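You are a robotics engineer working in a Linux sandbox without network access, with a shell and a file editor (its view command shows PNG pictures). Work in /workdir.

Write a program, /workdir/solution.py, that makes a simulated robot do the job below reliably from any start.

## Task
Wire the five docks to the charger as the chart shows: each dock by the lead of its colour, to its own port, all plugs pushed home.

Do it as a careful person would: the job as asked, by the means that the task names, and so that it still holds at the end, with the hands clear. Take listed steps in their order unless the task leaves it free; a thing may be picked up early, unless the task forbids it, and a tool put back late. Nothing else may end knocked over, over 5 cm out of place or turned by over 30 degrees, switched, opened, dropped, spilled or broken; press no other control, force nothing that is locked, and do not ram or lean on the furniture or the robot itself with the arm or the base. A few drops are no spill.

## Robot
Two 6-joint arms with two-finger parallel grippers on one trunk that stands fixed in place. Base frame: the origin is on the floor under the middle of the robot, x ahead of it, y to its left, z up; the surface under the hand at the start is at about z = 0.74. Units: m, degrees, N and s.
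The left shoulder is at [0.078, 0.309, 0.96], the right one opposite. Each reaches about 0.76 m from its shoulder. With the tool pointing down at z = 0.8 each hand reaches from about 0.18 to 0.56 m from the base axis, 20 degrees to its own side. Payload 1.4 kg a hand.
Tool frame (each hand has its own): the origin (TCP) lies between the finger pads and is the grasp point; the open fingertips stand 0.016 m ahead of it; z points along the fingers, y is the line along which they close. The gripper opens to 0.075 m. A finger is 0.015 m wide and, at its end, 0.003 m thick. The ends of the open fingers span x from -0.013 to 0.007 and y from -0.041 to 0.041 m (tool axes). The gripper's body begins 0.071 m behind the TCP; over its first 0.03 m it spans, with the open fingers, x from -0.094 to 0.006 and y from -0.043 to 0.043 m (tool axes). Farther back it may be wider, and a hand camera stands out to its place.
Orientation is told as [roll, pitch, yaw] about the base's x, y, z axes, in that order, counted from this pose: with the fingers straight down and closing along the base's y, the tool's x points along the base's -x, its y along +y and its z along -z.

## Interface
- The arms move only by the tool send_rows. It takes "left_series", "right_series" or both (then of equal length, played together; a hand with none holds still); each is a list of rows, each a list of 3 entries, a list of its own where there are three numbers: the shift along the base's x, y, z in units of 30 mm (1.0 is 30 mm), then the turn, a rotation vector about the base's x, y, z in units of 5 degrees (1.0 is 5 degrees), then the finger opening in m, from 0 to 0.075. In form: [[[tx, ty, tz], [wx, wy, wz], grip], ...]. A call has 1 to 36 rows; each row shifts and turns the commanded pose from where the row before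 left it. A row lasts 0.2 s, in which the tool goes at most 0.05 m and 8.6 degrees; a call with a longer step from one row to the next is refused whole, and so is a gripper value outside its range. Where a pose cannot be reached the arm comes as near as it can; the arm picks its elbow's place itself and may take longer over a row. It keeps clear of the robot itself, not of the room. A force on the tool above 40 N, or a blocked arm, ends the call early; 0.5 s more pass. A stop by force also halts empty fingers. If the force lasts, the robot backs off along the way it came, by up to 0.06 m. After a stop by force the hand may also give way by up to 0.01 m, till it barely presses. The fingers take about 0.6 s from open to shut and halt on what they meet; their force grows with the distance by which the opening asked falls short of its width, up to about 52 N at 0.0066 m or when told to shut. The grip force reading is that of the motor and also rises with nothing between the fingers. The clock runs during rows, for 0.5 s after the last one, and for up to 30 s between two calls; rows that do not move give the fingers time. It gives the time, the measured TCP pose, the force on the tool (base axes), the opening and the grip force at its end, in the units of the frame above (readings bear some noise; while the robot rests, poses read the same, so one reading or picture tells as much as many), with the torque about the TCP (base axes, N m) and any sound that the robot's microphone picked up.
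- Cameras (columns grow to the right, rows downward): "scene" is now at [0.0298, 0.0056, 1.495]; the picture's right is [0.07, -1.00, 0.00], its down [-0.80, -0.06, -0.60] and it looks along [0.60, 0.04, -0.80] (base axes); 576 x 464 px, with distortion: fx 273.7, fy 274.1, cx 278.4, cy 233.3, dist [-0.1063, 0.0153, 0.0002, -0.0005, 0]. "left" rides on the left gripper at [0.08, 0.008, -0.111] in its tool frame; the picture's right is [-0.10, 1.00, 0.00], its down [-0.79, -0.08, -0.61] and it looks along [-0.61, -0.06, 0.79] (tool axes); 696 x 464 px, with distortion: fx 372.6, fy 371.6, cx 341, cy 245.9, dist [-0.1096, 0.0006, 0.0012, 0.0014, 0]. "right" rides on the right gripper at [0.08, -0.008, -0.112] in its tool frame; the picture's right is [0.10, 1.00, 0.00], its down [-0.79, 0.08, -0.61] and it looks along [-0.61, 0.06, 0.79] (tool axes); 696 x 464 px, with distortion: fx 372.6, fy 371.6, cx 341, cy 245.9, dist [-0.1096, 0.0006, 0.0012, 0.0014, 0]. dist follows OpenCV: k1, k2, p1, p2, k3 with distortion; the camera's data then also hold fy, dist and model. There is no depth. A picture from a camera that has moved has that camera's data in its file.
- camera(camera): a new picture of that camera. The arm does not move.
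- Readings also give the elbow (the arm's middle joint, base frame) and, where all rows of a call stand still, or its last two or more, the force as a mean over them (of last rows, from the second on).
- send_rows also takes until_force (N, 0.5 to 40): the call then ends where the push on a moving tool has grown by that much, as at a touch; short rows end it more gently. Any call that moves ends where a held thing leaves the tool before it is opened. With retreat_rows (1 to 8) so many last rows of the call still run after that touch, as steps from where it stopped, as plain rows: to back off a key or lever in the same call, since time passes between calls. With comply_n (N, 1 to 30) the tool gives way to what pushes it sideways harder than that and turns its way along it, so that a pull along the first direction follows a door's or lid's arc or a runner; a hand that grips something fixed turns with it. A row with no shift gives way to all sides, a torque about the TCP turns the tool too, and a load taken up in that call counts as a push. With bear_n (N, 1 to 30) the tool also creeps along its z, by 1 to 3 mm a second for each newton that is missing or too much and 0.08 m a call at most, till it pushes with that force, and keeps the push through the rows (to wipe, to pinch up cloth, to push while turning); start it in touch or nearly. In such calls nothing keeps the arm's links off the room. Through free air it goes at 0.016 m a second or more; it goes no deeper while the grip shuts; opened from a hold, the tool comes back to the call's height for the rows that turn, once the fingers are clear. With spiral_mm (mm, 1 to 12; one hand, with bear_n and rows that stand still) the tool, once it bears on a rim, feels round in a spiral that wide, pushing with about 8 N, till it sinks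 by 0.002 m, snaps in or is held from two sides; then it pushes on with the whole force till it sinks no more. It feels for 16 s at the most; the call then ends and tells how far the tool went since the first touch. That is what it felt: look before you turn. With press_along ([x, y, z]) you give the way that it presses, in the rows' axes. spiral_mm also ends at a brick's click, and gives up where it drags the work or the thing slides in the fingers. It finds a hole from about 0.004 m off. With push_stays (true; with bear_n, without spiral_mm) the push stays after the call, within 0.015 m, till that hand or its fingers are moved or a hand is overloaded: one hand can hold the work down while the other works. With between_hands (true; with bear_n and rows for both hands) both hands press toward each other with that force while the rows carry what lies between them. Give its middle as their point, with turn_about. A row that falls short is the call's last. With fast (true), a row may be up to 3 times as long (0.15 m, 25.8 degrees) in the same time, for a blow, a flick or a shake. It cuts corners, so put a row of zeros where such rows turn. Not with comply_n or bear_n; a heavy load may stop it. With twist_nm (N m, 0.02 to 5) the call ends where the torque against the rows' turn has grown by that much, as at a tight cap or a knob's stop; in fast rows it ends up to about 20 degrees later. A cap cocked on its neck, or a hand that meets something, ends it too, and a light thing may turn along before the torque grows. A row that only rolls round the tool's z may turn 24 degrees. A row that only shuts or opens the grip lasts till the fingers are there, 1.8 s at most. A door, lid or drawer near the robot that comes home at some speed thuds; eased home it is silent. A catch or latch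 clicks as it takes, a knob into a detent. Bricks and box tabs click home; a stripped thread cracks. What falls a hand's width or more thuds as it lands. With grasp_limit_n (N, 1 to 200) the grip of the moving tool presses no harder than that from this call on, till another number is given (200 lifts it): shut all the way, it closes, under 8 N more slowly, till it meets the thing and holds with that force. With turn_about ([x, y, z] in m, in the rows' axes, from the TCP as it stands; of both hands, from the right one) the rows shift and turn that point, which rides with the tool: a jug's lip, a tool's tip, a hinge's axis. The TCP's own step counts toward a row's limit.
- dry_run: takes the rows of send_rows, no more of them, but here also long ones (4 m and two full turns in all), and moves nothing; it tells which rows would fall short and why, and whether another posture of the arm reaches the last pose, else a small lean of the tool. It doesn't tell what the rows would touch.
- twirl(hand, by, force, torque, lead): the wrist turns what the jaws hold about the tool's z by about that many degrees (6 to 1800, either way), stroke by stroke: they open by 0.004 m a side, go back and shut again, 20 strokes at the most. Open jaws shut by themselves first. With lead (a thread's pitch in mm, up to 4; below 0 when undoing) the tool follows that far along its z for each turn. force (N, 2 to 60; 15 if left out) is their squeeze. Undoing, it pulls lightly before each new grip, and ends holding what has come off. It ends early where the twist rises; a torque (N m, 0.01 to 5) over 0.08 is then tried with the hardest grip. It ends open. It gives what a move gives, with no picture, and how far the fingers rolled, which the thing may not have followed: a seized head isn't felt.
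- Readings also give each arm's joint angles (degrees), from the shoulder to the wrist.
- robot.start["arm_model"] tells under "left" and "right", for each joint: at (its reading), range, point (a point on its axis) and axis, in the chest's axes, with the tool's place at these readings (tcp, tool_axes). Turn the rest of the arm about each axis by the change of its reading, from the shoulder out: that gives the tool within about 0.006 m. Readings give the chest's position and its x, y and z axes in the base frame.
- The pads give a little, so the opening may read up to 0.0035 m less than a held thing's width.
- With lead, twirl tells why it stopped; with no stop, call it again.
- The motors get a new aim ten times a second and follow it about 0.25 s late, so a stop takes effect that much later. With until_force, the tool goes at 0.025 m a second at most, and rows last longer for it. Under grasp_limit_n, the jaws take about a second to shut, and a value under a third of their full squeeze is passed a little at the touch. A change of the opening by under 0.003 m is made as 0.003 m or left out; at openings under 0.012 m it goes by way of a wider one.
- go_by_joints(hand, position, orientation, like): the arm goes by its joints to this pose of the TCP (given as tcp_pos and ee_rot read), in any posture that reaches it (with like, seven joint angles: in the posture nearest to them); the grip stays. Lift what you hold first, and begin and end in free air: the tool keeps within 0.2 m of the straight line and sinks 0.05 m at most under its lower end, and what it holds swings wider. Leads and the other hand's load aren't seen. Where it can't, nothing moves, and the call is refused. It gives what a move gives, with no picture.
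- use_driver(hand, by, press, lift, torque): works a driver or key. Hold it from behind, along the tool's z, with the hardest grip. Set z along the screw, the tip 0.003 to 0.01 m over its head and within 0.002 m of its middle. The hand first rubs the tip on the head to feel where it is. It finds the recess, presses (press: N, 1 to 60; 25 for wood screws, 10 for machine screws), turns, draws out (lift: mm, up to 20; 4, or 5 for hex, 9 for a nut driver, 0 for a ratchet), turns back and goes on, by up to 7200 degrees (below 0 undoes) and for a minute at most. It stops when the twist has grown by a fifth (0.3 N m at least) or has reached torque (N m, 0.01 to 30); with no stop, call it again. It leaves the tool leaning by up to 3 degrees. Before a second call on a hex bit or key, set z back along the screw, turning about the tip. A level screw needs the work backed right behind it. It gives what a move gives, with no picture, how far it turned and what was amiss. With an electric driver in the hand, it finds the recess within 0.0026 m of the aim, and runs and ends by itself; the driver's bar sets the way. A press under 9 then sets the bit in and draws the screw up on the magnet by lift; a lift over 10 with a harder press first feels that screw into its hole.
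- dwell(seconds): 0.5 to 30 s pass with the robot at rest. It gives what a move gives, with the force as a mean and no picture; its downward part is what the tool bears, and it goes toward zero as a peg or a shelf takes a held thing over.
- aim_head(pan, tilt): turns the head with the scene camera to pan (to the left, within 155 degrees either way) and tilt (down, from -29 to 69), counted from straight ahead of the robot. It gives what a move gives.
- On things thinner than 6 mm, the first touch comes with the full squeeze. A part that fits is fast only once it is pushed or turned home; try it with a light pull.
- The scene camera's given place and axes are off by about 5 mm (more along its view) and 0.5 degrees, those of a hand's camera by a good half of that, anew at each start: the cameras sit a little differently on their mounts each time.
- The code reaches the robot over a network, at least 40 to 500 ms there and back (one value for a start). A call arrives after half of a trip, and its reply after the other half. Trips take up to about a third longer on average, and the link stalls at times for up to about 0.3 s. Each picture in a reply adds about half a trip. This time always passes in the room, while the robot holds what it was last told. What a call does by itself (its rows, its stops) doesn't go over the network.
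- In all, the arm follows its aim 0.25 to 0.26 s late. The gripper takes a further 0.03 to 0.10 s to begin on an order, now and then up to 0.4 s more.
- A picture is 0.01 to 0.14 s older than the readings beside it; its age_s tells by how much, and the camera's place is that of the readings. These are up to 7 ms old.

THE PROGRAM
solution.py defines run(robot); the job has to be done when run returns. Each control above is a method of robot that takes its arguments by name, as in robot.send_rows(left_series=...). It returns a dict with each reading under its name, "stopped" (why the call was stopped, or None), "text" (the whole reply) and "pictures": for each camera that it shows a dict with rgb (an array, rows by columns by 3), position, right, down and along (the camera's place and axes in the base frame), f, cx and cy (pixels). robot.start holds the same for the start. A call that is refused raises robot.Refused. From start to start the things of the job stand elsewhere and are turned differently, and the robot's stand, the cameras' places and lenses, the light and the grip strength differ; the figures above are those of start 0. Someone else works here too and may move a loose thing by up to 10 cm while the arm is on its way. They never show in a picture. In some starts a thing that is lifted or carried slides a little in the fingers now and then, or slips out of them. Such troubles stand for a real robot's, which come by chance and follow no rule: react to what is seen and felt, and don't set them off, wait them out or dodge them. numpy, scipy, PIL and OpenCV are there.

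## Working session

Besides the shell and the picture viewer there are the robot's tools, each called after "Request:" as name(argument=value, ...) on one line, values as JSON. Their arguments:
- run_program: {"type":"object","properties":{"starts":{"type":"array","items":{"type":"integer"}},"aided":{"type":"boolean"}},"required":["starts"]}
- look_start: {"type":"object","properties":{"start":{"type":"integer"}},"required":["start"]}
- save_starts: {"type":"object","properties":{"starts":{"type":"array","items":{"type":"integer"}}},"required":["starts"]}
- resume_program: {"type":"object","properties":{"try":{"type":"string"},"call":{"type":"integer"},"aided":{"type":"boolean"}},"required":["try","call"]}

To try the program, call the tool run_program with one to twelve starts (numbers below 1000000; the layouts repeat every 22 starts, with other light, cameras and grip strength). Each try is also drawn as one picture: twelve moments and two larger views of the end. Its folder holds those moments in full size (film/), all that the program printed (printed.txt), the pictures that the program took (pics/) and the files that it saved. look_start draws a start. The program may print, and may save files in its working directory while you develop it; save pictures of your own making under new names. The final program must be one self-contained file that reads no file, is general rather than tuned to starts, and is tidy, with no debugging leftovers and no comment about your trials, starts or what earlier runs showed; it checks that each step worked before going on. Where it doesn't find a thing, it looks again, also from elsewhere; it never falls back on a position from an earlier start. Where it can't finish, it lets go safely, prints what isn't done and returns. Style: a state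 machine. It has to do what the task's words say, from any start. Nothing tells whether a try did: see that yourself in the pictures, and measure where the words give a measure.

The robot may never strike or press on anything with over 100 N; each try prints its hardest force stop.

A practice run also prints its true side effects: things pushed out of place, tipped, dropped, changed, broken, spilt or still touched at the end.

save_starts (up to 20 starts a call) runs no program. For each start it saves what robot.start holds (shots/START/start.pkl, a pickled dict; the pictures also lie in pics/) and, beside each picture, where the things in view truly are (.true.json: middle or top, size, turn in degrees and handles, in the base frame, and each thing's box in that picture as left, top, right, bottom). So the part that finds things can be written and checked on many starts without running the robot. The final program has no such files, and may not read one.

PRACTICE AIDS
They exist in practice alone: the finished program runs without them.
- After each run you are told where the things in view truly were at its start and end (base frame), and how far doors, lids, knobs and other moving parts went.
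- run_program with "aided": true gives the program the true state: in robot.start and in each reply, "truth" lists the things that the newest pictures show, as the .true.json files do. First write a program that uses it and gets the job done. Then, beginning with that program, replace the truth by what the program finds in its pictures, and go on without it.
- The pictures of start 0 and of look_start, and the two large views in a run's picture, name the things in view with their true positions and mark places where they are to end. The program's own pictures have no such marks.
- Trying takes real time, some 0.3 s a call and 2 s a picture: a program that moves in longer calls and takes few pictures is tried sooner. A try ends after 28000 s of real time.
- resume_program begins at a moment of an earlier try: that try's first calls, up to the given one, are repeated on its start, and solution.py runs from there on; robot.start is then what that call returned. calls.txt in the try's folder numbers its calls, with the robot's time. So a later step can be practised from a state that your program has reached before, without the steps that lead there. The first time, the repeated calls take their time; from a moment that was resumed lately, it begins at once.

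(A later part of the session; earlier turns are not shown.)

```bash
cd /workdir && cat src/p5_plug.py src/p6_plan.py
```

```text
# ----------------------------------------------------------------------------
# Plugs: found roughly from the head, then fitted to their outline in a hand's view.
# ----------------------------------------------------------------------------

BODY, THICK = 0.027, 0.011
NOSE = BODY / 2 + 0.01                          # from the body's middle to the metal tip's end
WIDTH = {"flat": 0.017, "small": 0.013}
LYING = TABLE + THICK / 2
SIGNS = np.array(list(itertools.product((-1, 1), repeat=3)))
RING = np.stack([np.zeros(8), np.cos(np.arange(8) * np.pi / 4), np.sin(np.arange(8) * np.pi / 4)], -1)
BOOT = np.vstack([RING * 0.0036 - EX * x for x in (BODY / 2, BODY / 2 + 0.0085)])
CORD = np.vstack([RING * 0.003 - EX * (BODY / 2 + 0.008), RING * 0.0045 - EX * 0.04 - EZ * 0.002])


class Eye:
    """Tells the leads' colours in one camera, given how it shows the docks and the table."""

    def __init__(self, white, ground, colours):
        self.white, self.ground, self.colours = white, ground - white, np.array(colours)

    def shares(self, rgb):
        """For each lead, how much of its colour each pixel has."""
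        hue, colours = tint(rgb) - self.white - self.ground, self.colours - self.ground
        lean = hue @ colours.T / length(colours)
        return ((lean / length(colours)) * (lean == lean.max(-1, keepdims=True))
                * (lean > length(hue)[..., None] * np.cos(30 * DEG)))

    def masks(self, view):
        """For each lead, the pixels that show it."""
        masks = (self.shares(blur(view.rgb, 0.6)) > 0.42).astype(np.uint8)
        return cv2.morphologyEx(cv2.morphologyEx(masks, cv2.MORPH_OPEN, disc(1)), cv2.MORPH_CLOSE, disc(1))

    def cover(self, view, lead):
        """How much of each pixel the lead covers; not a number where another lead may hide it."""
        masks = self.masks(view)
        mask, others = masks[..., lead], np.delete(masks, lead, -1).max(-1)
        colour = np.exp(self.colours[lead] @ TINT_AXES)
        chroma = blur(view.rgb, 0.6) @ ((colour - colour.mean()) / np.exp(self.white @ TINT_AXES)).astype(np.float32)
        low, high = cv2.erode(chroma, disc(3)), cv2.dilate(chroma, disc(3))
        edge = (chroma - low) / (high - low + 1e-3)
        cover = np.maximum(cv2.erode(mask, disc(2)), edge * cv2.dilate(mask, disc(1)))
        return np.where(cv2.dilate(cv2.morphologyEx(others, cv2.MORPH_OPEN, disc(2)), disc(2)), np.nan, cover)


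class Plug:
    """A plug's place; its own x points to its tip."""

    def __init__(self, centre, yaw, width, tilt=0.0, roll=0.0):
        self.centre, self.width = np.array(centre, float), width
        self.yaw, self.tilt, self.roll = wrap(yaw), tilt, roll

    @property
    def axes(self):
        return turn(2, self.yaw) @ turn(0, self.roll) @ turn(1, -self.tilt)

    @property
    def kind(self):
        return "flat" if self.width > 0.014 else "small"

    @property
    def tip(self):
        return self.centre + self.axes[:, 0] * NOSE

    @property
    def rear(self):
        return self.centre - self.axes[:, 0] * BODY / 2

    def outline(self, view, pixels, corners):
        """How far inside the outline of a convex part each pixel is, from 0 to 1."""
        uv = view.project(self.centre + corners @ self.axes.T)
        hull = uv[cv2.convexHull(uv.astype(np.float32), returnPoints=False)[:, 0]]
        out = (np.roll(hull, -1, 0) - hull)[:, ::-1] * [1, -1]
        out /= length(out)[:, None] + 1e-9
        return np.clip(0.5 - (pixels @ out.T - (hull * out).sum(1)).max(1) / 3, 0, 1)

    def misfit(self, view, pixels, cover, glare=False):
        """Difference between a lead's cover of some pixels and this plug's outline.

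        With glare, the top face need not show the lead's colour.
        """
        half = np.array([BODY, self.width, THICK]) / 2
        body = (SIGNS[:, None] * (half - 0.0007 * (1 - np.eye(3)))).reshape(-1, 3)
        least = solid = np.maximum(self.outline(view, pixels, body), self.outline(view, pixels, BOOT))
        most = np.maximum(solid, self.outline(view, pixels, CORD))
        if (view.origin - self.centre) @ self.axes[:, 0] > half[0]:
            metal = SIGNS * [0.005, half[1] - 0.002, 0.0028] + EX * (NOSE - 0.005)
            least = least * (1 - self.outline(view, pixels, metal))
        if glare:
            top = self.outline(view, pixels, SIGNS * [half[0], half[1] + 0.002, 0.004] + EZ * (half[2] + 0.003))
            least, most = self.outline(view, pixels, body) * (1 - top), np.maximum(most, top)
        return cover - np.clip(cover, least, most), least


def window(view, cover, point, radius):
    """Every other pixel round a point, and the cover there."""
    r = radius * view.lens[0, 0] / max((point - view.origin) @ view.axes[:, 2], 0.08)
    rows, columns = np.indices(cover.shape)
    pixels = np.stack([columns, rows], -1)[((rows + columns) % 2 == 0) & ~np.isnan(cover)]
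    pixels = pixels[length(pixels - view.project(point)) < r]
    return pixels.astype(float), cover[pixels[:, 1], pixels[:, 0]]


def fit_plug(view, cover, guess, doubt, glare=False):
    """Refines a plug in a view; doubt: of its x, y, z, yaw and width.

    Gives the plug and the share of its outline that the picture contradicts.
    """
    pixels = window(view, cover, guess.centre, 0.028)

    def plug(x):
        x = (x - 1) * doubt
        return Plug(guess.centre + guess.axes @ x[:3], guess.yaw + x[3], guess.width + x[4], guess.tilt, guess.roll)

    def misfit(x):
        return np.r_[plug(x).misfit(view, *pixels, glare)[0], x - 1]

    starts = [np.array([0, 0, z, 0, 0]) + 1 for z in (np.arange(-2.25, 2.3, 0.5) if doubt[2] else [0.0])]
    start = min(starts, key=lambda x: length(misfit(x)))
    best = plug(least_squares(misfit, start, diff_step=1e-3, max_nfev=25, xtol=1e-3).x)
    errors, inside = best.misfit(view, *pixels, glare)
    return best, ((errors ** 2 * np.where(errors < 0, 1, 0.25)).sum() + 5) / (inside.sum() + 5)


class Hold:
    """How a plug sits in a hand: where its rear face is, and the tool's pitch that makes it level."""

    RISES = np.arange(-0.009, 0.013, 0.0002)

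    def __init__(self, plug, tool):
        tcp, axes = tool
        self.rear, self.width = (plug.rear - tcp) @ axes * [1, 0, 1], plug.width
        self.pitch = self.first_pitch = np.arccos(-axes[2, 2])
        self.evidence = np.zeros((2, len(self.RISES)))

    def plug(self, tool, pitch=None):
        tcp, axes = tool
        own = axes @ tool_axes(0, self.pitch if pitch is None else pitch).T
        yaw, roll, dip = Rotation.from_matrix(own).as_euler("ZXY")
        return Plug(tcp + axes @ self.rear + own[:, 0] * BODY / 2, yaw, self.width, -dip, roll)

    def front_edge(self, view, eye, lead):
        """For each rise of the plug's front edge: does its colour end there, and how sharply."""
        plug = self.plug(view.tool, self.first_pitch)
        across = np.linspace(-0.27, 0.27, 13)[:, None] * plug.width
        edge = EX * (BODY / 2 - 0.001) + EZ * (THICK / 2 + self.RISES[:, None, None]) + EY * across
        strip = view.sample(view.rgb, plug.centre + edge @ plug.axes.T, cv2.INTER_CUBIC).mean(1)
        rgb = ndimage.gaussian_filter1d(strip / np.exp(eye.white @ TINT_AXES), 1.0, axis=0)
        hue, (u, v) = tint(rgb + 8), eye.colours[lead] / length(eye.colours[lead])
        noise = 0.02 + 1 / (abs(rgb).mean(1) + 2)
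        coloured = ((hue @ [u, v] - abs(hue @ [v, -u]) / 2 - noise) / 0.05).clip(0, 1)
        sharp = length(np.gradient(np.sqrt(rgb.clip(0) + 10), axis=0))
        return ndimage.convolve1d(coloured, np.sign(np.arange(-12, 13)) / 12, mode="nearest"), sharp / (sharp + 0.3)

    def refit(self, view, eye, lead):
        """Takes in one more picture from the hand; gives the share of the outline that it contradicts."""
        tcp, axes = view.tool
        plug, error = fit_plug(view, eye.cover(view, lead), self.plug(view.tool), [0, .001, .003, 0, .0003], glare=True)
        self.rear = (plug.rear - tcp) @ axes
        ends, sharp = self.front_edge(view, eye, lead)
        self.evidence = 0.6 * self.evidence + [ends - (self.RISES / 0.014) ** 2, sharp]
        near = np.exp(-((self.RISES - self.RISES[self.evidence[0].argmax()]) / 0.0015) ** 2 / 2)
        self.pitch = self.first_pitch - np.arcsin(self.RISES[(self.evidence[1] * near).argmax()] / BODY)
        return error


def table_grid(near, reach):
    """Points a millimetre apart, at the height of a lying plug's middle."""
    steps = np.arange(-reach, reach, 0.001)
    return np.stack(np.meshgrid(near[0] + steps, near[1] + steps, [LYING], indexing="ij"), -1)[:, :, 0]


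def plugs_in_view(view, cover, near, reach):
    """The plugs of one lead that lie on the table within a reach of a place."""
    grid = table_grid(near, reach)
    flat = view.sample(cover, grid)
    hidden = np.isnan(flat)
    flat[hidden] = (blur(np.nan_to_num(flat), 4) / (blur(~hidden, 4) + 1e-3))[hidden] > 0.4
    body = cv2.morphologyEx(flat, cv2.MORPH_OPEN, disc(5))
    found = []
    for at in peaks(blur(flat, 5) * cv2.dilate(cv2.erode(flat, disc(5)), disc(2)), 0.5, 22, 3):
        close = length(grid - grid[tuple(at)]) < 0.022
        centre = np.average(grid[close], 0, body[close] + 1e-9)
        pixels = window(view, cover, centre, 0.032)
        guesses = [Plug(centre, yaw, 0.015) for yaw in np.arange(0, 360, 15) * DEG]
        errors = np.array([(guess.misfit(view, *pixels)[0] ** 2).sum() for guess in guesses])
        ends = (errors.argmin(), (errors.argmin() + 12) % 24)
        plug, error = min((fit_plug(view, cover, guesses[k], [.005, .005, 0, 15 * DEG, .002]) for k in ends),
                          key=lambda fit: fit[1])
        if error < 0.25 and 0.009 < plug.width < 0.02:
            found.append(plug)
    return found


class Surroundings:
    """How other leads lie round a plug, as a hand sees it from above."""

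    def __init__(self, view, masks, lead, plug):
        grid = table_grid(plug.centre, 0.11)
        own = view.sample(masks[..., lead].copy(), grid)
        others = view.sample(np.delete(masks, lead, -1).max(-1), grid)
        x, y, _ = np.moveaxis((grid - plug.centre) @ plug.axes, -1, 0)
        beside = abs(y) - plug.width / 2
        self.covered = others[(beside < -0.002) & (x > -0.02) & (x < BODY / 2)].sum() > 12
        self.flanked = others[(beside < 0.011) & (x > -0.016) & (x < 0.01)].sum() > 12
        labels = cv2.connectedComponents(own)[1]
        joined = np.isin(labels, labels[(beside < 0) & (abs(x) < BODY / 2) & (own > 0)])
        near, beyond = (cv2.dilate(part.astype(np.uint8), disc(10)) for part in (joined, own & ~joined))
        self.pinned = (near & beyond & others)[np.hypot(x, y) < 0.1].sum() > 12


def cord_in_view(view, masks, lead, near):
    """A straight, free piece of a lead's cord near a place: a point on it and its direction."""
    grid = table_grid(near, 0.05) - EZ * 0.003
    own = view.sample(masks[..., lead].copy(), grid)
    others = view.sample(np.delete(masks, lead, -1).max(-1), grid) | cv2.morphologyEx(own, cv2.MORPH_OPEN, disc(4))
    clear = cv2.distanceTransform(1 - others, cv2.DIST_L2, 3) * 0.001
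    points = grid[own > 0]
    for point in points[np.argsort(length(points - near) + 6 * (0.018 - clear[own > 0]).clip(0))[::8]]:
        piece = points[length(points - point) < 0.014]
        if len(piece) > 40:
            _, spread, directions = np.linalg.svd(piece - piece.mean(0), full_matrices=False)
            if spread[1] < 0.27 * spread[0]:
                return piece.mean(0), directions[0]
    raise Setback("no free piece of the cord shows")


class Tabletop:
    """The head's view of the table: its extent, where the leads run and their loose plugs."""

    def __init__(self, view, eye, hiding):
        free = np.ones(view.rgb.shape[:2], np.uint8)
        for low, high in hiding:
            corners = view.project((low + high) / 2 + SIGNS * (high - low) / 2)
            cv2.fillConvexPoly(free, cv2.convexHull(corners.round().astype(np.int32)), 0)
        points = MAP + EZ * LYING
        top, free = view.sample(view.rgb, points, cv2.INTER_CUBIC), view.sample(free, points, cv2.INTER_NEAREST)
        plain = (length(tint(blur(top, 1.5)) - eye.white - eye.ground) < 0.08) & (top.sum(-1) > 120)
        plain = cv2.morphologyEx(plain.astype(np.uint8), cv2.MORPH_CLOSE, disc(5))
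        surface = np.zeros_like(plain)
        parts = blobs(cv2.morphologyEx(plain, cv2.MORPH_OPEN, disc(8)), 1)
        if not parts:
            raise Setback("no table in view")
        cv2.fillConvexPoly(surface, cv2.convexHull(parts[0].astype(np.int32)), 1)
        self.inland = cv2.distanceTransform(np.pad(surface, 1), cv2.DIST_L2, 3)[1:-1, 1:-1] * CELL
        self.shares = ((eye.shares(top) - 0.15) / 0.85).clip(0, 1) * (surface * free)[..., None]
        self.plugs = [self.find_plugs(share) for share in np.moveaxis(self.shares, -1, 0)]

    def cord(self, lead):
        """Points of the table where a lead shows."""
        parts = blobs(self.shares[..., lead] > 0.2, 25)
        return np.vstack([np.empty((0, 3))] + [MAP[part[:, 1], part[:, 0]] + EZ * LYING for part in parts])

    def hazard(self, points, lead):
        """A cost for being near the table's edge or near another lead."""
        cells = ((points - MAP[0, 0])[..., :2] / CELL).round().astype(int).clip(0, np.array(MAP.shape[:2]) - 1)
        cells = tuple(np.moveaxis(cells, -1, 0))
        others = np.delete(self.shares, lead, -1).max(-1) < 0.3
        clear = cv2.distanceTransform(others.astype(np.uint8), cv2.DIST_L2, 3)[cells] * CELL
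        return 8 * (0.025 - clear).clip(0) + 20 * (0.055 - self.inland[cells]).clip(0)

    @staticmethod
    def find_plugs(share):
        found = []
        for at in peaks(blur(share, 2.2), 0.6, 14, 3):
            centre = MAP[tuple(at)]
            for _ in range(3):
                weight = share * (length(MAP - centre) < 0.017)
                centre = np.average(MAP.reshape(-1, 3), 0, weight.ravel())
            near = length(MAP - centre) < 0.05
            offsets, weight = MAP[near] - centre, share[near]
            yaws = np.arange(0, 360, 5) * DEG
            x, y, _ = np.moveaxis(offsets @ turn(2, yaws), -1, 0)
            body = (abs(x) < BODY / 2 + 0.002) & (abs(y) < 0.008)
            tail = (x < -BODY / 2) & (x > -0.035) & (abs(y) < 0.005)
            best = ((body + tail * 1.0 - (x > BODY / 2 + 0.003)) @ weight).argmax()
            width = weight @ ((abs(x[best]) < 0.01) & (abs(y[best]) < 0.016)) * CELL ** 2 / 0.02
            found.append(Plug(centre + EZ * LYING, yaws[best], width))
        return found


# ----------------------------------------------------------------------------
# Room to move: clearances, routes, grips and places to set a plug down.
# ----------------------------------------------------------------------------

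PUSH_PITCH = 43 * DEG                           # keeps the hand off both the table and the socket's face
PITCH_RANGE = np.array([35, 53]) * DEG
PUSH_REACH = 0.38                               # an arm pushes badly farther to the side of its shoulder
HOVER = 0.055
LEASH = 0.43                                    # how far apart the ends of a cord may be taken
CRUISE = TABLE + 0.085                          # takes the fingers over the cords of seated plugs
STAGES = np.stack(np.meshgrid(np.arange(0.21, 0.62, 0.015), np.arange(-0.72, 0.721, 0.03), [LYING],
                              indexing="ij"), -1)[:, :, 0]
HEADINGS = np.arange(-180, 180, 15) * DEG
FINGER_SECTIONS = [(.002, .012, .003), (-.010, .007, .005), (.002, -.004, .009), (-.020, -.008, .010),
                   (-.002, -.025, .017), (-.035, -.025, .017), (-.005, -.05, .024), (-.035, -.05, .024),
                   (-.06, -.055, .024)]         # tool x, tool z, thickness
PALM = ([(x, y, -.086, .017) for x in (-.079, -.044, -.009) for y in (-.04, -.014, .014, .04)]
        + [(x, y, z, .007) for x in (-.087, -.001) for y in (-.05, .05) for z in (-.078, -.094)]
        + [(-.044, 0, -.125, .035), (-.044, 0, -.166, .04), (.08, 0, -.111, .022), (.04, 0, -.115, .012)])
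TRUNK = np.array([[[-.3, -.48, 0], [.17, .48, .852]], [[-.1, -.06, 0], [.08, .06, 1.6]],
                  [[0, .23, 0], [.135, .38, 1.0]], [[0, -.38, 0], [.135, -.23, 1.0]]])


def hand_spheres(opening):
    fingers = [(x, side * (opening + t) / 2, z, t / 2) for x, z, t in FINGER_SECTIONS for side in (-1, 1)]
    spheres = np.array(fingers + PALM)
    return spheres[:, :3], spheres[:, 3]


def gap(points, radii, boxes):
    """The least distance between any of some spheres (last but one axis) and some boxes."""
    least = np.full(points.shape[:-2], np.inf)
    for low, high in boxes:
        outside = np.maximum(np.maximum(low - points, points - high), 0)
        least = np.minimum(least, (length(outside) - radii).min(-1))
    return least


def box(point, low, high):
    return np.array([point + low, point + high])


def fixture_boxes(charger, docks):
    """Boxes round the charger, the docks, what stands in them and the chart behind."""
    boxes = [box(charger, -CHARGER * [0, .5, 0], CHARGER * [1, .5, 1]),
             box(charger, [0.02, -0.12, 0], [0.07, 0.12, 0.004]),
             box(charger, [0.075, -0.6, 0], [0.4, 0.6, 0.35])]
    for foot in docks:
        boxes += [box(foot, -DOCK * [0, .5, 0], DOCK * [1, .5, 1]),
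                  box(foot, [0.022, -0.025, 0], [0.072, 0.025, 0.27]),
                  box(foot, [-0.02, -0.01, 0], [0, 0.01, 0.004])]
    return boxes


def room(arm, tcp, axes, opening, boxes):
    """Clearance of the hand and forearm at true poses; below zero also where out of reach."""
    tcp, axes = np.broadcast_arrays(tcp[..., None], axes)
    shape, tcp, axes = tcp.shape[:-2], tcp[..., 0].reshape(-1, 3), axes.reshape(-1, 3, 3)
    q, margin = arm.joints_for(tcp, axes)
    result, fine = np.full(len(q), -1.0), margin > 2.5 * DEG
    centres, radii = hand_spheres(opening)
    read_tcp, read_axes, joints, _ = arm.linkage.forward(q[fine])
    hand = tcp[fine, None] + centres @ np.swapaxes(axes[fine], 1, 2)
    forearm = joints[:, None, 3] + np.array([0, .2, .4])[:, None] * (joints[:, None, 2] - joints[:, None, 3])
    own = gap(read_tcp[:, None] + centres @ np.swapaxes(read_axes, 1, 2), radii, TRUNK)
    result[fine] = np.min([gap(hand, radii, boxes), gap(forearm, 0.05, boxes), np.where(own > 0, own + 0.02, -1),
                           (hand[..., 2] - radii)[:, -len(PALM):].min(1) - TABLE], 0)
    return result.reshape(shape)


def by_joints(arm, poses):
    """Rows through some poses with the joints moving evenly between them."""
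    knots = np.array([arm.linkage.inverse(p - arm.model[SHIFT], a)[0] for p, a in poses])
    spans = [max(abs(b - a).max() / (6 * DEG), 1e-6) for a, b in zip(knots, knots[1:])]
    spans = np.r_[0, np.cumsum(np.maximum(spans, length(np.diff([p for p, _ in poses], axis=0)) / 0.03))]
    marks = np.r_[np.linspace(0, spans[-1], int(spans[-1]) + 3)[1:-1], spans[-1] - np.array([.3, .08, 0]) * min(spans[-1] / 2, 1)]
    tcp, axes, _, _ = arm.linkage.forward(np.stack([np.interp(marks, spans, q) for q in knots.T], -1))
    return tcp + arm.model[SHIFT], axes


def route(arm, goal, boxes, anchor=None):
    """Rows to a pose that keep clear of all, and within a cord's length of its anchor."""
    start = arm.pose
    ends = [room(arm, *pose, arm.grip, boxes) for pose in (start, goal)]
    if ends[1] < 0:
        raise Setback(f"the {arm.side} hand has no room where it is to go")
    lifts = [EZ * up - EX * back for up in (0, 0.045, 0.09, 0.16, 0.24) for back in (0, 0.04, 0.09)]
    ways = sorted(itertools.product(lifts, repeat=2), key=lambda pair: length(pair[0]) + length(pair[1]))
    middle = np.array([0.33, (start[0][1] + goal[0][1]) / 2, 0.96]), tool_axes(0, 0)
    for wanted, detour, (rise, fall) in itertools.product((0.022, 0.008), ([], [middle]), ways):
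        poses = [start, (start[0] + rise, start[1]), *detour, (goal[0] + fall, goal[1]), goal]
        for tcp, axes in (arm.sweep(poses, 0.03, 6.5 * DEG), by_joints(arm, poses)):
            way_out, way_in = length(tcp - start[0]), length(tcp - goal[0])
            needed = np.minimum(wanted, np.minimum(ends[0] + way_out / 4, ends[1] + way_in / 4) - 0.003)
            floor = np.minimum(CRUISE, np.minimum(start[0][2] + way_out * 0.6, goal[0][2] + way_in * 0.6)) - 0.004
            leash = np.inf if anchor is None else max(LEASH, length(np.array([start[0], goal[0]]) - anchor).max()) + 0.01
            if ((tcp[:, 2] >= floor).all() and (anchor is None or length(tcp - anchor).max() < leash)
                    and arm.joints_for(tcp, axes)[1].min() > 0.6 * DEG
                    and abs(np.diff(arm.joints_for(tcp, axes)[0], axis=0)).max(initial=0) < 30 * DEG
                    and (room(arm, tcp, axes, arm.grip, boxes) >= needed).all()):
                return tcp, axes
    raise Setback(f"the {arm.side} hand finds no clear way")


class Grip:
    """A way to hold a lying plug by its sides: from behind or (flipped) from its tip."""

    def __init__(self, arm, pitch, flipped=False):
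        self.arm, self.pitch, self.flipped = arm, pitch, flipped
        self.steep = pitch < PITCH_RANGE[0]
        self.can_push = not self.steep and not flipped

    def pose(self, centre, yaw):
        """The tool's pose; a steep grip takes the plug's upper part, above any cord beside it."""
        heading = np.asarray(yaw) + np.pi * self.flipped
        axes = tool_axes(heading, self.pitch)
        behind, low = 0.007 - 0.005 * self.pitch / PUSH_PITCH, 0.001 if self.steep else 0.003
        return centre - turn(2, heading)[..., 0] * behind - EZ * low - axes @ FINGERTIP, axes

    def room(self, centre, yaw, boxes):
        tcp, axes = self.pose(centre, yaw)
        return np.minimum(*(room(self.arm, tcp + EZ * up, axes, 0.03, boxes) for up in (0, HOVER)))


def all_grips(arms):
    """Every grip, the plainer ones first."""
    return [Grip(arm, pitch * DEG, flipped) for flipped in (False, True)
            for pitch in (43, 38, 48, 0, 15, 28) for arm in arms]


class Planner:
    """Chooses grips, and places on the table to set a plug down."""

    def __init__(self, arms, fixtures):
        self.arms, self.fixtures, self.grips, self.maps = arms, fixtures, all_grips(arms), {}

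    def open_grips(self, plug, boxes):
        return [grip for grip in self.grips if grip.room(plug.centre, plug.yaw, boxes) > 0.004]

    def reach(self, grip):
        """At which stages and headings a grip has room."""
        key = grip.arm, grip.pitch
        if key not in self.maps:
            self.maps[key] = np.stack([Grip(*key).room(STAGES, yaw, self.fixtures) for yaw in HEADINGS], -1) > 0.008
        return np.roll(self.maps[key], len(HEADINGS) // 2 * grip.flipped, -1)

    def pushers(self, home):
        """The arms that can push a plug home there."""
        def fit(arm):
            return min(room(arm, *Grip(arm, pitch).pose(home.centre - EX * back, 0), 0.03, self.fixtures)
                       for pitch in PUSH_PITCH + np.array([-4, 4]) * DEG for back in (0, 0.022))
        near = [arm for arm in self.arms if abs(arm.linkage.base[1] - home.centre[1]) < PUSH_REACH]
        return [arm for arm in near if fit(arm) > 0] or [max(self.arms, key=fit)]

    def readiness(self, home):
        """How surely a plug at each stage and heading can be taken in a grip for pushing it home."""
        return np.max([ndimage.uniform_filter(self.reach(Grip(arm, PUSH_PITCH)) * 1.0, (3, 3, 5),
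                                              mode=("constant", "constant", "wrap")) for arm in self.pushers(home)], 0)

    def cheapest(self, grips, plug, cost, boxes):
        """The grip and the stage with the least cost, given one for each stage and heading."""
        options = []
        for grip in grips:
            turns = abs(wrap(HEADINGS + np.pi * grip.flipped) - wrap(plug.yaw + np.pi * grip.flipped))
            total = np.where(self.reach(grip) & (turns < 170 * DEG), cost + 0.04 * turns + 0.05 * grip.pitch, np.inf)
            for at in zip(*np.unravel_index(np.argsort(total, None)[:40], total.shape)):
                if np.isfinite(total[at]) and grip.room(STAGES[at[:2]], HEADINGS[at[2]], boxes) > 0.006:
                    options.append((total[at], grip, Plug(STAGES[at[:2]], HEADINGS[at[2]], plug.width)))
                    break
        if not options:
            raise Setback("no grip and no place to set it down")
        return min(options, key=lambda option: option[0])[1:]
```

```bash
cd /workdir && sed -n 1,330p src/p7_job.py
```

```text
# ----------------------------------------------------------------------------
# The job as a state machine: each state does one step, checks it and names the next.
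#
# Cords that hook each other pull plugs out, so the work goes in this order: the dock
# plugs of the leads that lie the right way round; then the leads that lie the wrong
# way round are drawn out lengthwise to their docks' side; then the charger plugs of
# the former; last the latter, one whole lead at a time.
# ----------------------------------------------------------------------------

HEAD_POSES = [(0, 54), (18, 50), (-18, 50), (8, 44), (-8, 58)]
SURVEY_POSES = [(0, 28, 0, 0.24), (24, 36, -13, 0.21), (-24, 36, 13, 0.21), (0, 42, 0, 0.19)]
LOOK_POSES = [(0, 0, 0, 0.2), (0, 12, 0, 0.2), (0, -12, 0, 0.2), (30, 0, 0, 0.2), (-30, 0, 0, 0.2),
              (0, 24, 0, 0.21), (0, 12, 0, 0.26), (0, 28, 0, 0.28), (0, 0, 0, 0.33), (0, 12, 0, 0.4)]
STROKES = [(18, 3), (21, 4), (24, 4)]           # newtons of push, degrees of rocking
AIM_HEIGHTS = [0.0008, 0.0008, 0.0023, -0.0007, 0.0038]
PROUD = 0.0022                                  # a plug that stands out farther is not home
MOST_TRIES = 14


class End:
    """One end of a lead and the socket it belongs in."""

    def __init__(self, lead, kind, socket, name):
        self.lead, self.kind, self.socket, self.name = lead, kind, socket, name
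        self.other = self.plug = None
        self.seated = self.doubted = self.waiting = self.crossed = self.towed = False
        self.tries = self.fumbles = 0
        self.stages = []

    @property
    def home(self):
        return Plug(self.socket.point - EX * BODY / 2, 0, WIDTH[self.kind])

    @property
    def place(self):
        return self.home.centre if self.seated or self.plug is None else self.plug.centre

    @property
    def span(self):
        """From this end's socket to the other's."""
        return self.other.socket.point - self.socket.point

    @property
    def needs_tow(self):
        return self.crossed and not (self.socket.in_dock or self.towed or self.other.seated)

    def rank(self):
        if self.needs_tow:
            step = 1, length(self.span)
        elif self.crossed:
            step = 3, -length(self.span), not self.socket.in_dock
        elif self.socket.in_dock:
            step = 0, -length(self.span)
        else:
            step = 2 if self.other.seated else 4, -self.place[1] * np.sign(self.span[1])
        return step[0] > 2, self.waiting and step[0] < 3, *step


class Wiring:
    def __init__(self, robot):
        self.robot = robot
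        self.arms = [Arm(robot, side) for side in SIDES]
        self.fixtures, self.ends = [], []
        self.end = self.grip = self.hold = self.taken = self.head_pose = None
        self.looks = self.setbacks = 0
        self.inspected = False
        self.troubles = Setback, robot.Refused, ValueError, IndexError, cv2.error

    def run(self):
        state = self.find_layout
        while state:
            try:
                state = state()
            except self.troubles as trouble:
                print(f"{state.__name__}: {trouble}")
                self.setbacks += 1
                state = self.recover if self.setbacks < 50 else self.finish

    # -- helpers

    def fixed(self):
        return self.fixtures + [box(end.socket.point, [-0.04, -0.009, -0.006], [0, 0.009, 0.006])
                                for end in self.ends if end.seated]

    def obstacles(self, arm):
        return self.fixed() + [box(other.pose[0], [-0.14, -0.09, -0.02], [0.11, 0.09, 0.3])
                               for other in self.arms if other is not arm]

    def go(self, arm, pose):
        anchor = self.end.other.place if self.taken and self.end.other.seated else None
        arm.travel(*route(arm, pose, self.obstacles(arm), anchor))
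        arm.settle()

    def park(self, but=None):
        for arm in self.arms:
            place = np.array([0.22, 0.5 * np.sign(arm.linkage.base[1]), 1.0])
            if arm is not but and length(arm.pose[0] - place) > 0.02:
                self.go(arm, (place, tool_axes(0, 0)))

    def nearest_first(self, point):
        return sorted(self.arms, key=lambda arm: abs(arm.linkage.base[1] - point[1]))

    def head_view(self, number):
        pan, tilt = pose = HEAD_POSES[number % len(HEAD_POSES)]
        if pose != self.head_pose:
            self.robot.aim_head(pan=pan, tilt=tilt)
            self.head_pose = pose
        return View(self.robot.camera(camera="scene")["pictures"]["scene"])

    def views_of(self, point, arms, poses, most):
        """Hand views of a point, from the first few poses of each arm that have room."""
        for arm in arms:
            origin, camera = arm.camera_in_tool()
            left = most
            for yaw, pitch, roll, distance in poses:
                axes = tool_axes(yaw * DEG, pitch * DEG, roll * DEG)
                tcp = point - axes @ (origin + distance * camera @ [0, -np.sin(17 * DEG), np.cos(17 * DEG)])
                if left and room(arm, tcp, axes, arm.grip, self.fixed()) > 0.026:
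                    left -= 1
                    self.park(but=arm)
                    self.go(arm, (tcp, axes))
                    yield arm.look()

    def socket_shift(self, view, socket):
        """How far a socket shows from where the arm's model has it."""
        near = [other for other in self.survey.sockets
                if other.in_dock == socket.in_dock and length(other.point - socket.point) < 0.04]
        shift, score = face_shift(view, near, self.eyes[view.arm].masks(view).max(-1).astype(np.float32))
        if score < 0.3:
            raise Setback("the socket does not show")
        return shift

    # -- states: finding things

    def find_layout(self):
        self.park()
        self.looks += 1
        head = self.head_view(self.looks - 1)
        charger, docks, self.white = find_fixtures(head)
        self.fixtures = fixture_boxes(charger, docks)
        self.survey = Survey(self.arms, head, charger, docks)
        return self.measure_sockets

    def measure_sockets(self):
        survey, views = self.survey, {arm: [] for arm in self.arms}
        for arm in self.arms:
            docks = sorted(survey.docks, key=lambda dock: abs(dock.point[1] - arm.linkage.base[1]))
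            docks = [dock for dock in docks if dock is docks[0] or dock.point[1] * arm.linkage.base[1] > 0]
            for target in docks + [survey.ports[COUNT // 2]]:
                group = [target] if target.in_dock else survey.ports
                for yaw, pitch, roll, distance in SURVEY_POSES:
                    poses = [(yaw * share, pitch - lower, roll, distance)
                             for share in (1, 0.6, 0.3) for lower in (0, 8, 16, 24)]
                    for view in self.views_of(target.point, [arm], poses, 1):
                        reach = 0.015 if not target.in_dock else 0.025 if len(views[arm]) > 1 else 0.042
                        if survey.sight(arm, view, group, reach):
                            views[arm].append(view)
                            survey.fit()
                            survey.sight(arm, view, [s for s in survey.docks if s not in group], 0.008)
            if len(views[arm]) < 4:
                raise Setback(f"the {arm.side} hand sees too few sockets")
            survey.find_fingertips(arm, views[arm])
        self.park()
        survey.fit()
        if min(len(socket.sightings) for socket in survey.sockets) < 2:
            raise Setback("a socket was not found")
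        for socket in survey.sockets:
            socket.learn_face()
        feet = np.array([socket.point for socket in survey.sockets]) - EZ * (SOCKET_HEIGHT - TABLE)
        self.fixtures = fixture_boxes(feet[COUNT + COUNT // 2], feet[:COUNT])
        self.planner, self.survey_views = Planner(self.arms, self.fixtures), views
        return self.read_chart

    def read_chart(self):
        survey, names, numbers, tints = self.survey, [], [], []
        for number in range(len(HEAD_POSES)):
            head = self.head_view(number)
            rows = next(filter(None, (chart_rows(board, self.white) for board in chart_boards(head, self.white))), None)
            if rows is None:
                continue
            tints.append([row[0] for row in rows])
            names.append(likeness([row[1] for row in rows], [dock.label for dock in survey.docks], (110, 16)))
            numbers.append(likeness([row[2] for row in rows], [port.label for port in survey.ports], (16, 22)))
            (docks, sure_name), (ports, sure_number) = best_match(np.mean(names, 0)), best_match(np.mean(numbers, 0))
            if min(sure_name, sure_number) > 0.18 / len(names):
                break
        else:
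            raise Setback("the chart cannot be read")
        colours = np.mean(tints, 0)
        self.eyes = {"head": Eye(self.white, table_tint(survey.head)[0], colours)}
        for arm, views in self.survey_views.items():
            faces = [view.sample(view.rgb, face_grid(dock.point - EZ * 0.008, 0.02, 0.008, 0))
                     for dock in survey.docks for owner, view, _ in dock.sightings if owner is arm]
            self.eyes[arm] = Eye(np.median(tint(faces), (0, 1, 2)), table_tint(*views)[0], colours)
        for lead, (dock, port) in enumerate(zip(docks, ports)):
            name = colour_name(colours[lead])
            print(f"chart: the {name} lead joins dock {dock + 1} and port {port + 1}, from the left")
            flat = End(lead, "flat", survey.ports[port], f"the {name} lead's charger plug")
            small = End(lead, "small", survey.docks[dock], f"the {name} lead's dock plug")
            flat.other, small.other = small, flat
            self.ends += [flat, small]
        self.looks = 0
        return self.choose

    def follow_lead(self, flat, small):
        """Tells from the head's view which of a lead's loose plugs now lies where."""
        def cost(plugs):
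            moved = sum(0.4 if new is None else 0 if end.plug is None else min(length(new.centre - end.place), 0.35)
                        for end, new in zip(loose, plugs))
            both = len(plugs) == 2 and None not in plugs
            return moved + 0.05 * sum(map(seen.index, plugs)) + (0.1 * (plugs[0].width < plugs[1].width) if both else 0)

        loose = [end for end in (flat, small) if not end.seated]
        seen, cord = self.table.plugs[flat.lead] + [None, None], self.table.cord(flat.lead)
        plugs = min(itertools.permutations(seen, len(loose)), key=cost)
        for end, plug in sorted(zip(loose, plugs), key=lambda pair: pair[1] is None):
            if plug is None and len(cord) and (end.plug is None or length(cord - end.place).min() > 0.04):
                plug = Plug(cord[length(cord - end.other.place).argmax()], 0, WIDTH[end.kind])
            end.plug = plug or end.plug
        if len(loose) == 2 and flat.plug and small.plug:
            flat.crossed = small.crossed = (small.place - flat.place) @ flat.span < 0

    def choose(self):
        """Looks the table over and picks the plug to deal with next."""
        self.park()
        for arm in self.arms:
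            if any("pop" in sound for sound in arm.heard):
                for end in self.ends:
                    end.doubted |= end.seated
            arm.heard.clear()
        if any(end.doubted for end in self.ends):
            return self.inspect
        self.table = Tabletop(self.survey.place_head(self.head_view(self.looks)), self.eyes["head"], self.fixed())
        for flat, small in zip(self.ends[::2], self.ends[1::2]):
            self.follow_lead(flat, small)
        return self.take_next

    def take_next(self):
        ends = [end for end in self.ends if not end.seated and end.tries < MOST_TRIES]
        if ends:
            self.end, self.inspected = min(ends, key=End.rank), False
            return self.locate
        if self.inspected:
            return self.finish
        for end in self.ends:
            end.doubted = end.seated
        self.inspected = True
        return self.inspect

    def spot(self, view, near, reach):
        """Notes the loose plugs of the lead at hand that a view shows; tells if the wanted one is there."""
        end, eye = self.end, self.eyes[view.arm]
        plugs = [plug for plug in plugs_in_view(view, eye.cover(view, end.lead), near, reach)
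                 if not end.other.seated or length(plug.centre - end.other.place) > 0.05]
        for plug in sorted(plugs, key=lambda plug: length(plug.centre - end.place)):
            if plug.kind == end.kind or end.other.seated:
                end.plug, self.around = plug, Surroundings(view, eye.masks(view), end.lead, plug)
                return True
        if plugs and length(plugs[0].centre - end.place) < length(plugs[0].centre - end.other.place):
            end.plug, end.other.plug = end.other.plug, plugs[0]
        return False

    def locate(self):
        """Finds the plug exactly, from above."""
        end = self.end
        end.tries += 1
        end.fumbles += 1
        guess = end.plug
        if guess is not None:
            pushers = self.planner.pushers(end.home)
            arms = [grip.arm for grip in self.planner.open_grips(guess, self.fixed())
                    if grip.can_push and grip.arm in pushers and not end.needs_tow][:1]
            arms += [arm for arm in self.nearest_first(guess.centre) if arm not in arms]
            for view in self.views_of(guess.centre, arms, LOOK_POSES, 2):
                if self.spot(view, guess.centre, 0.12):
                    return self.plan
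                if end.plug is not guess:
                    return self.choose
        return self.search

    def search(self):
        """Looks along the table for a plug that is not where it was thought to be."""
        end = self.end
        self.looks += 1
        if end.fumbles % 2:
            middle = np.mean([socket.point for socket in self.survey.sockets], 0) * [1, 1, 0] - EX * 0.1 + EZ * LYING
            for near in middle + np.outer(np.linspace(-0.5, 0.5, 6), EY):
                for view in self.views_of(near, self.nearest_first(near)[:1], LOOK_POSES[-3:], 1):
                    if self.spot(view, near, 0.19):
                        return self.locate if end.tries < MOST_TRIES else self.choose
        return self.tug

    # -- states: taking a plug

    def stage_cost(self):
        """For each stage and heading, how badly it suits the plug at hand."""
        end, other = self.end, self.end.other
        moves, from_other = STAGES - end.place, STAGES - other.place
        cost = self.table.hazard(STAGES, end.lead) + 20 * (length(from_other) - LEASH + 0.03).clip(0) * other.seated
        if end.needs_tow:
            lane = sum(ahead.crossed and ahead.socket.in_dock and length(ahead.span) > length(end.span) + 1e-6
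                       for ahead in self.ends)
            cost += 4 * abs(STAGES[..., 0] - other.socket.point[0] + 0.09 + 0.055 * lane)
            cost += 2 * abs(STAGES[..., 1] - end.socket.point[1] - 0.5 * np.sign(end.span[1]))
        else:
            cost += sum(0.6 * (length(STAGES - used.centre) < 0.05) for used in end.stages)
            cost += length(moves) + 0.5 * (-moves @ end.plug.axes[:, 0]).clip(0) + 0.5 * length(STAGES - end.home.centre)
        bend = abs(wrap(HEADINGS - np.arctan2(from_other[..., 1:2], from_other[..., :1])))
        return cost[..., None] + 1.5 * (1 - self.planner.readiness(end.home)) + 0.05 * bend

    def plan(self):
        """Takes the plug straight home if a grip allows, else first to a better place."""
        end, around = self.end, self.around
        grips = self.planner.open_grips(end.plug, self.fixed())
        if (around.covered or around.pinned or not grips) and not end.waiting and end.rank()[2] < 3:
            end.waiting, end.tries, end.fumbles = True, end.tries - 1, end.fumbles - 1
            return self.take_next
        if around.covered or not grips or end.fumbles > 2:
            return self.tug
        steep = [grip for grip in grips if grip.steep]
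        direct = [grip for grip in grips if grip.can_push and grip.arm in self.planner.pushers(end.home)]
        awkward = around.flanked and len(end.stages) < 3 or end.fumbles > 1
        if direct and not end.needs_tow and not (steep and awkward):
            self.grip, self.stage = direct[0], None
        else:
            self.grip, self.stage = self.planner.cheapest(steep or grips, end.plug, self.stage_cost(), self.fixed())
        return self.grasp
```

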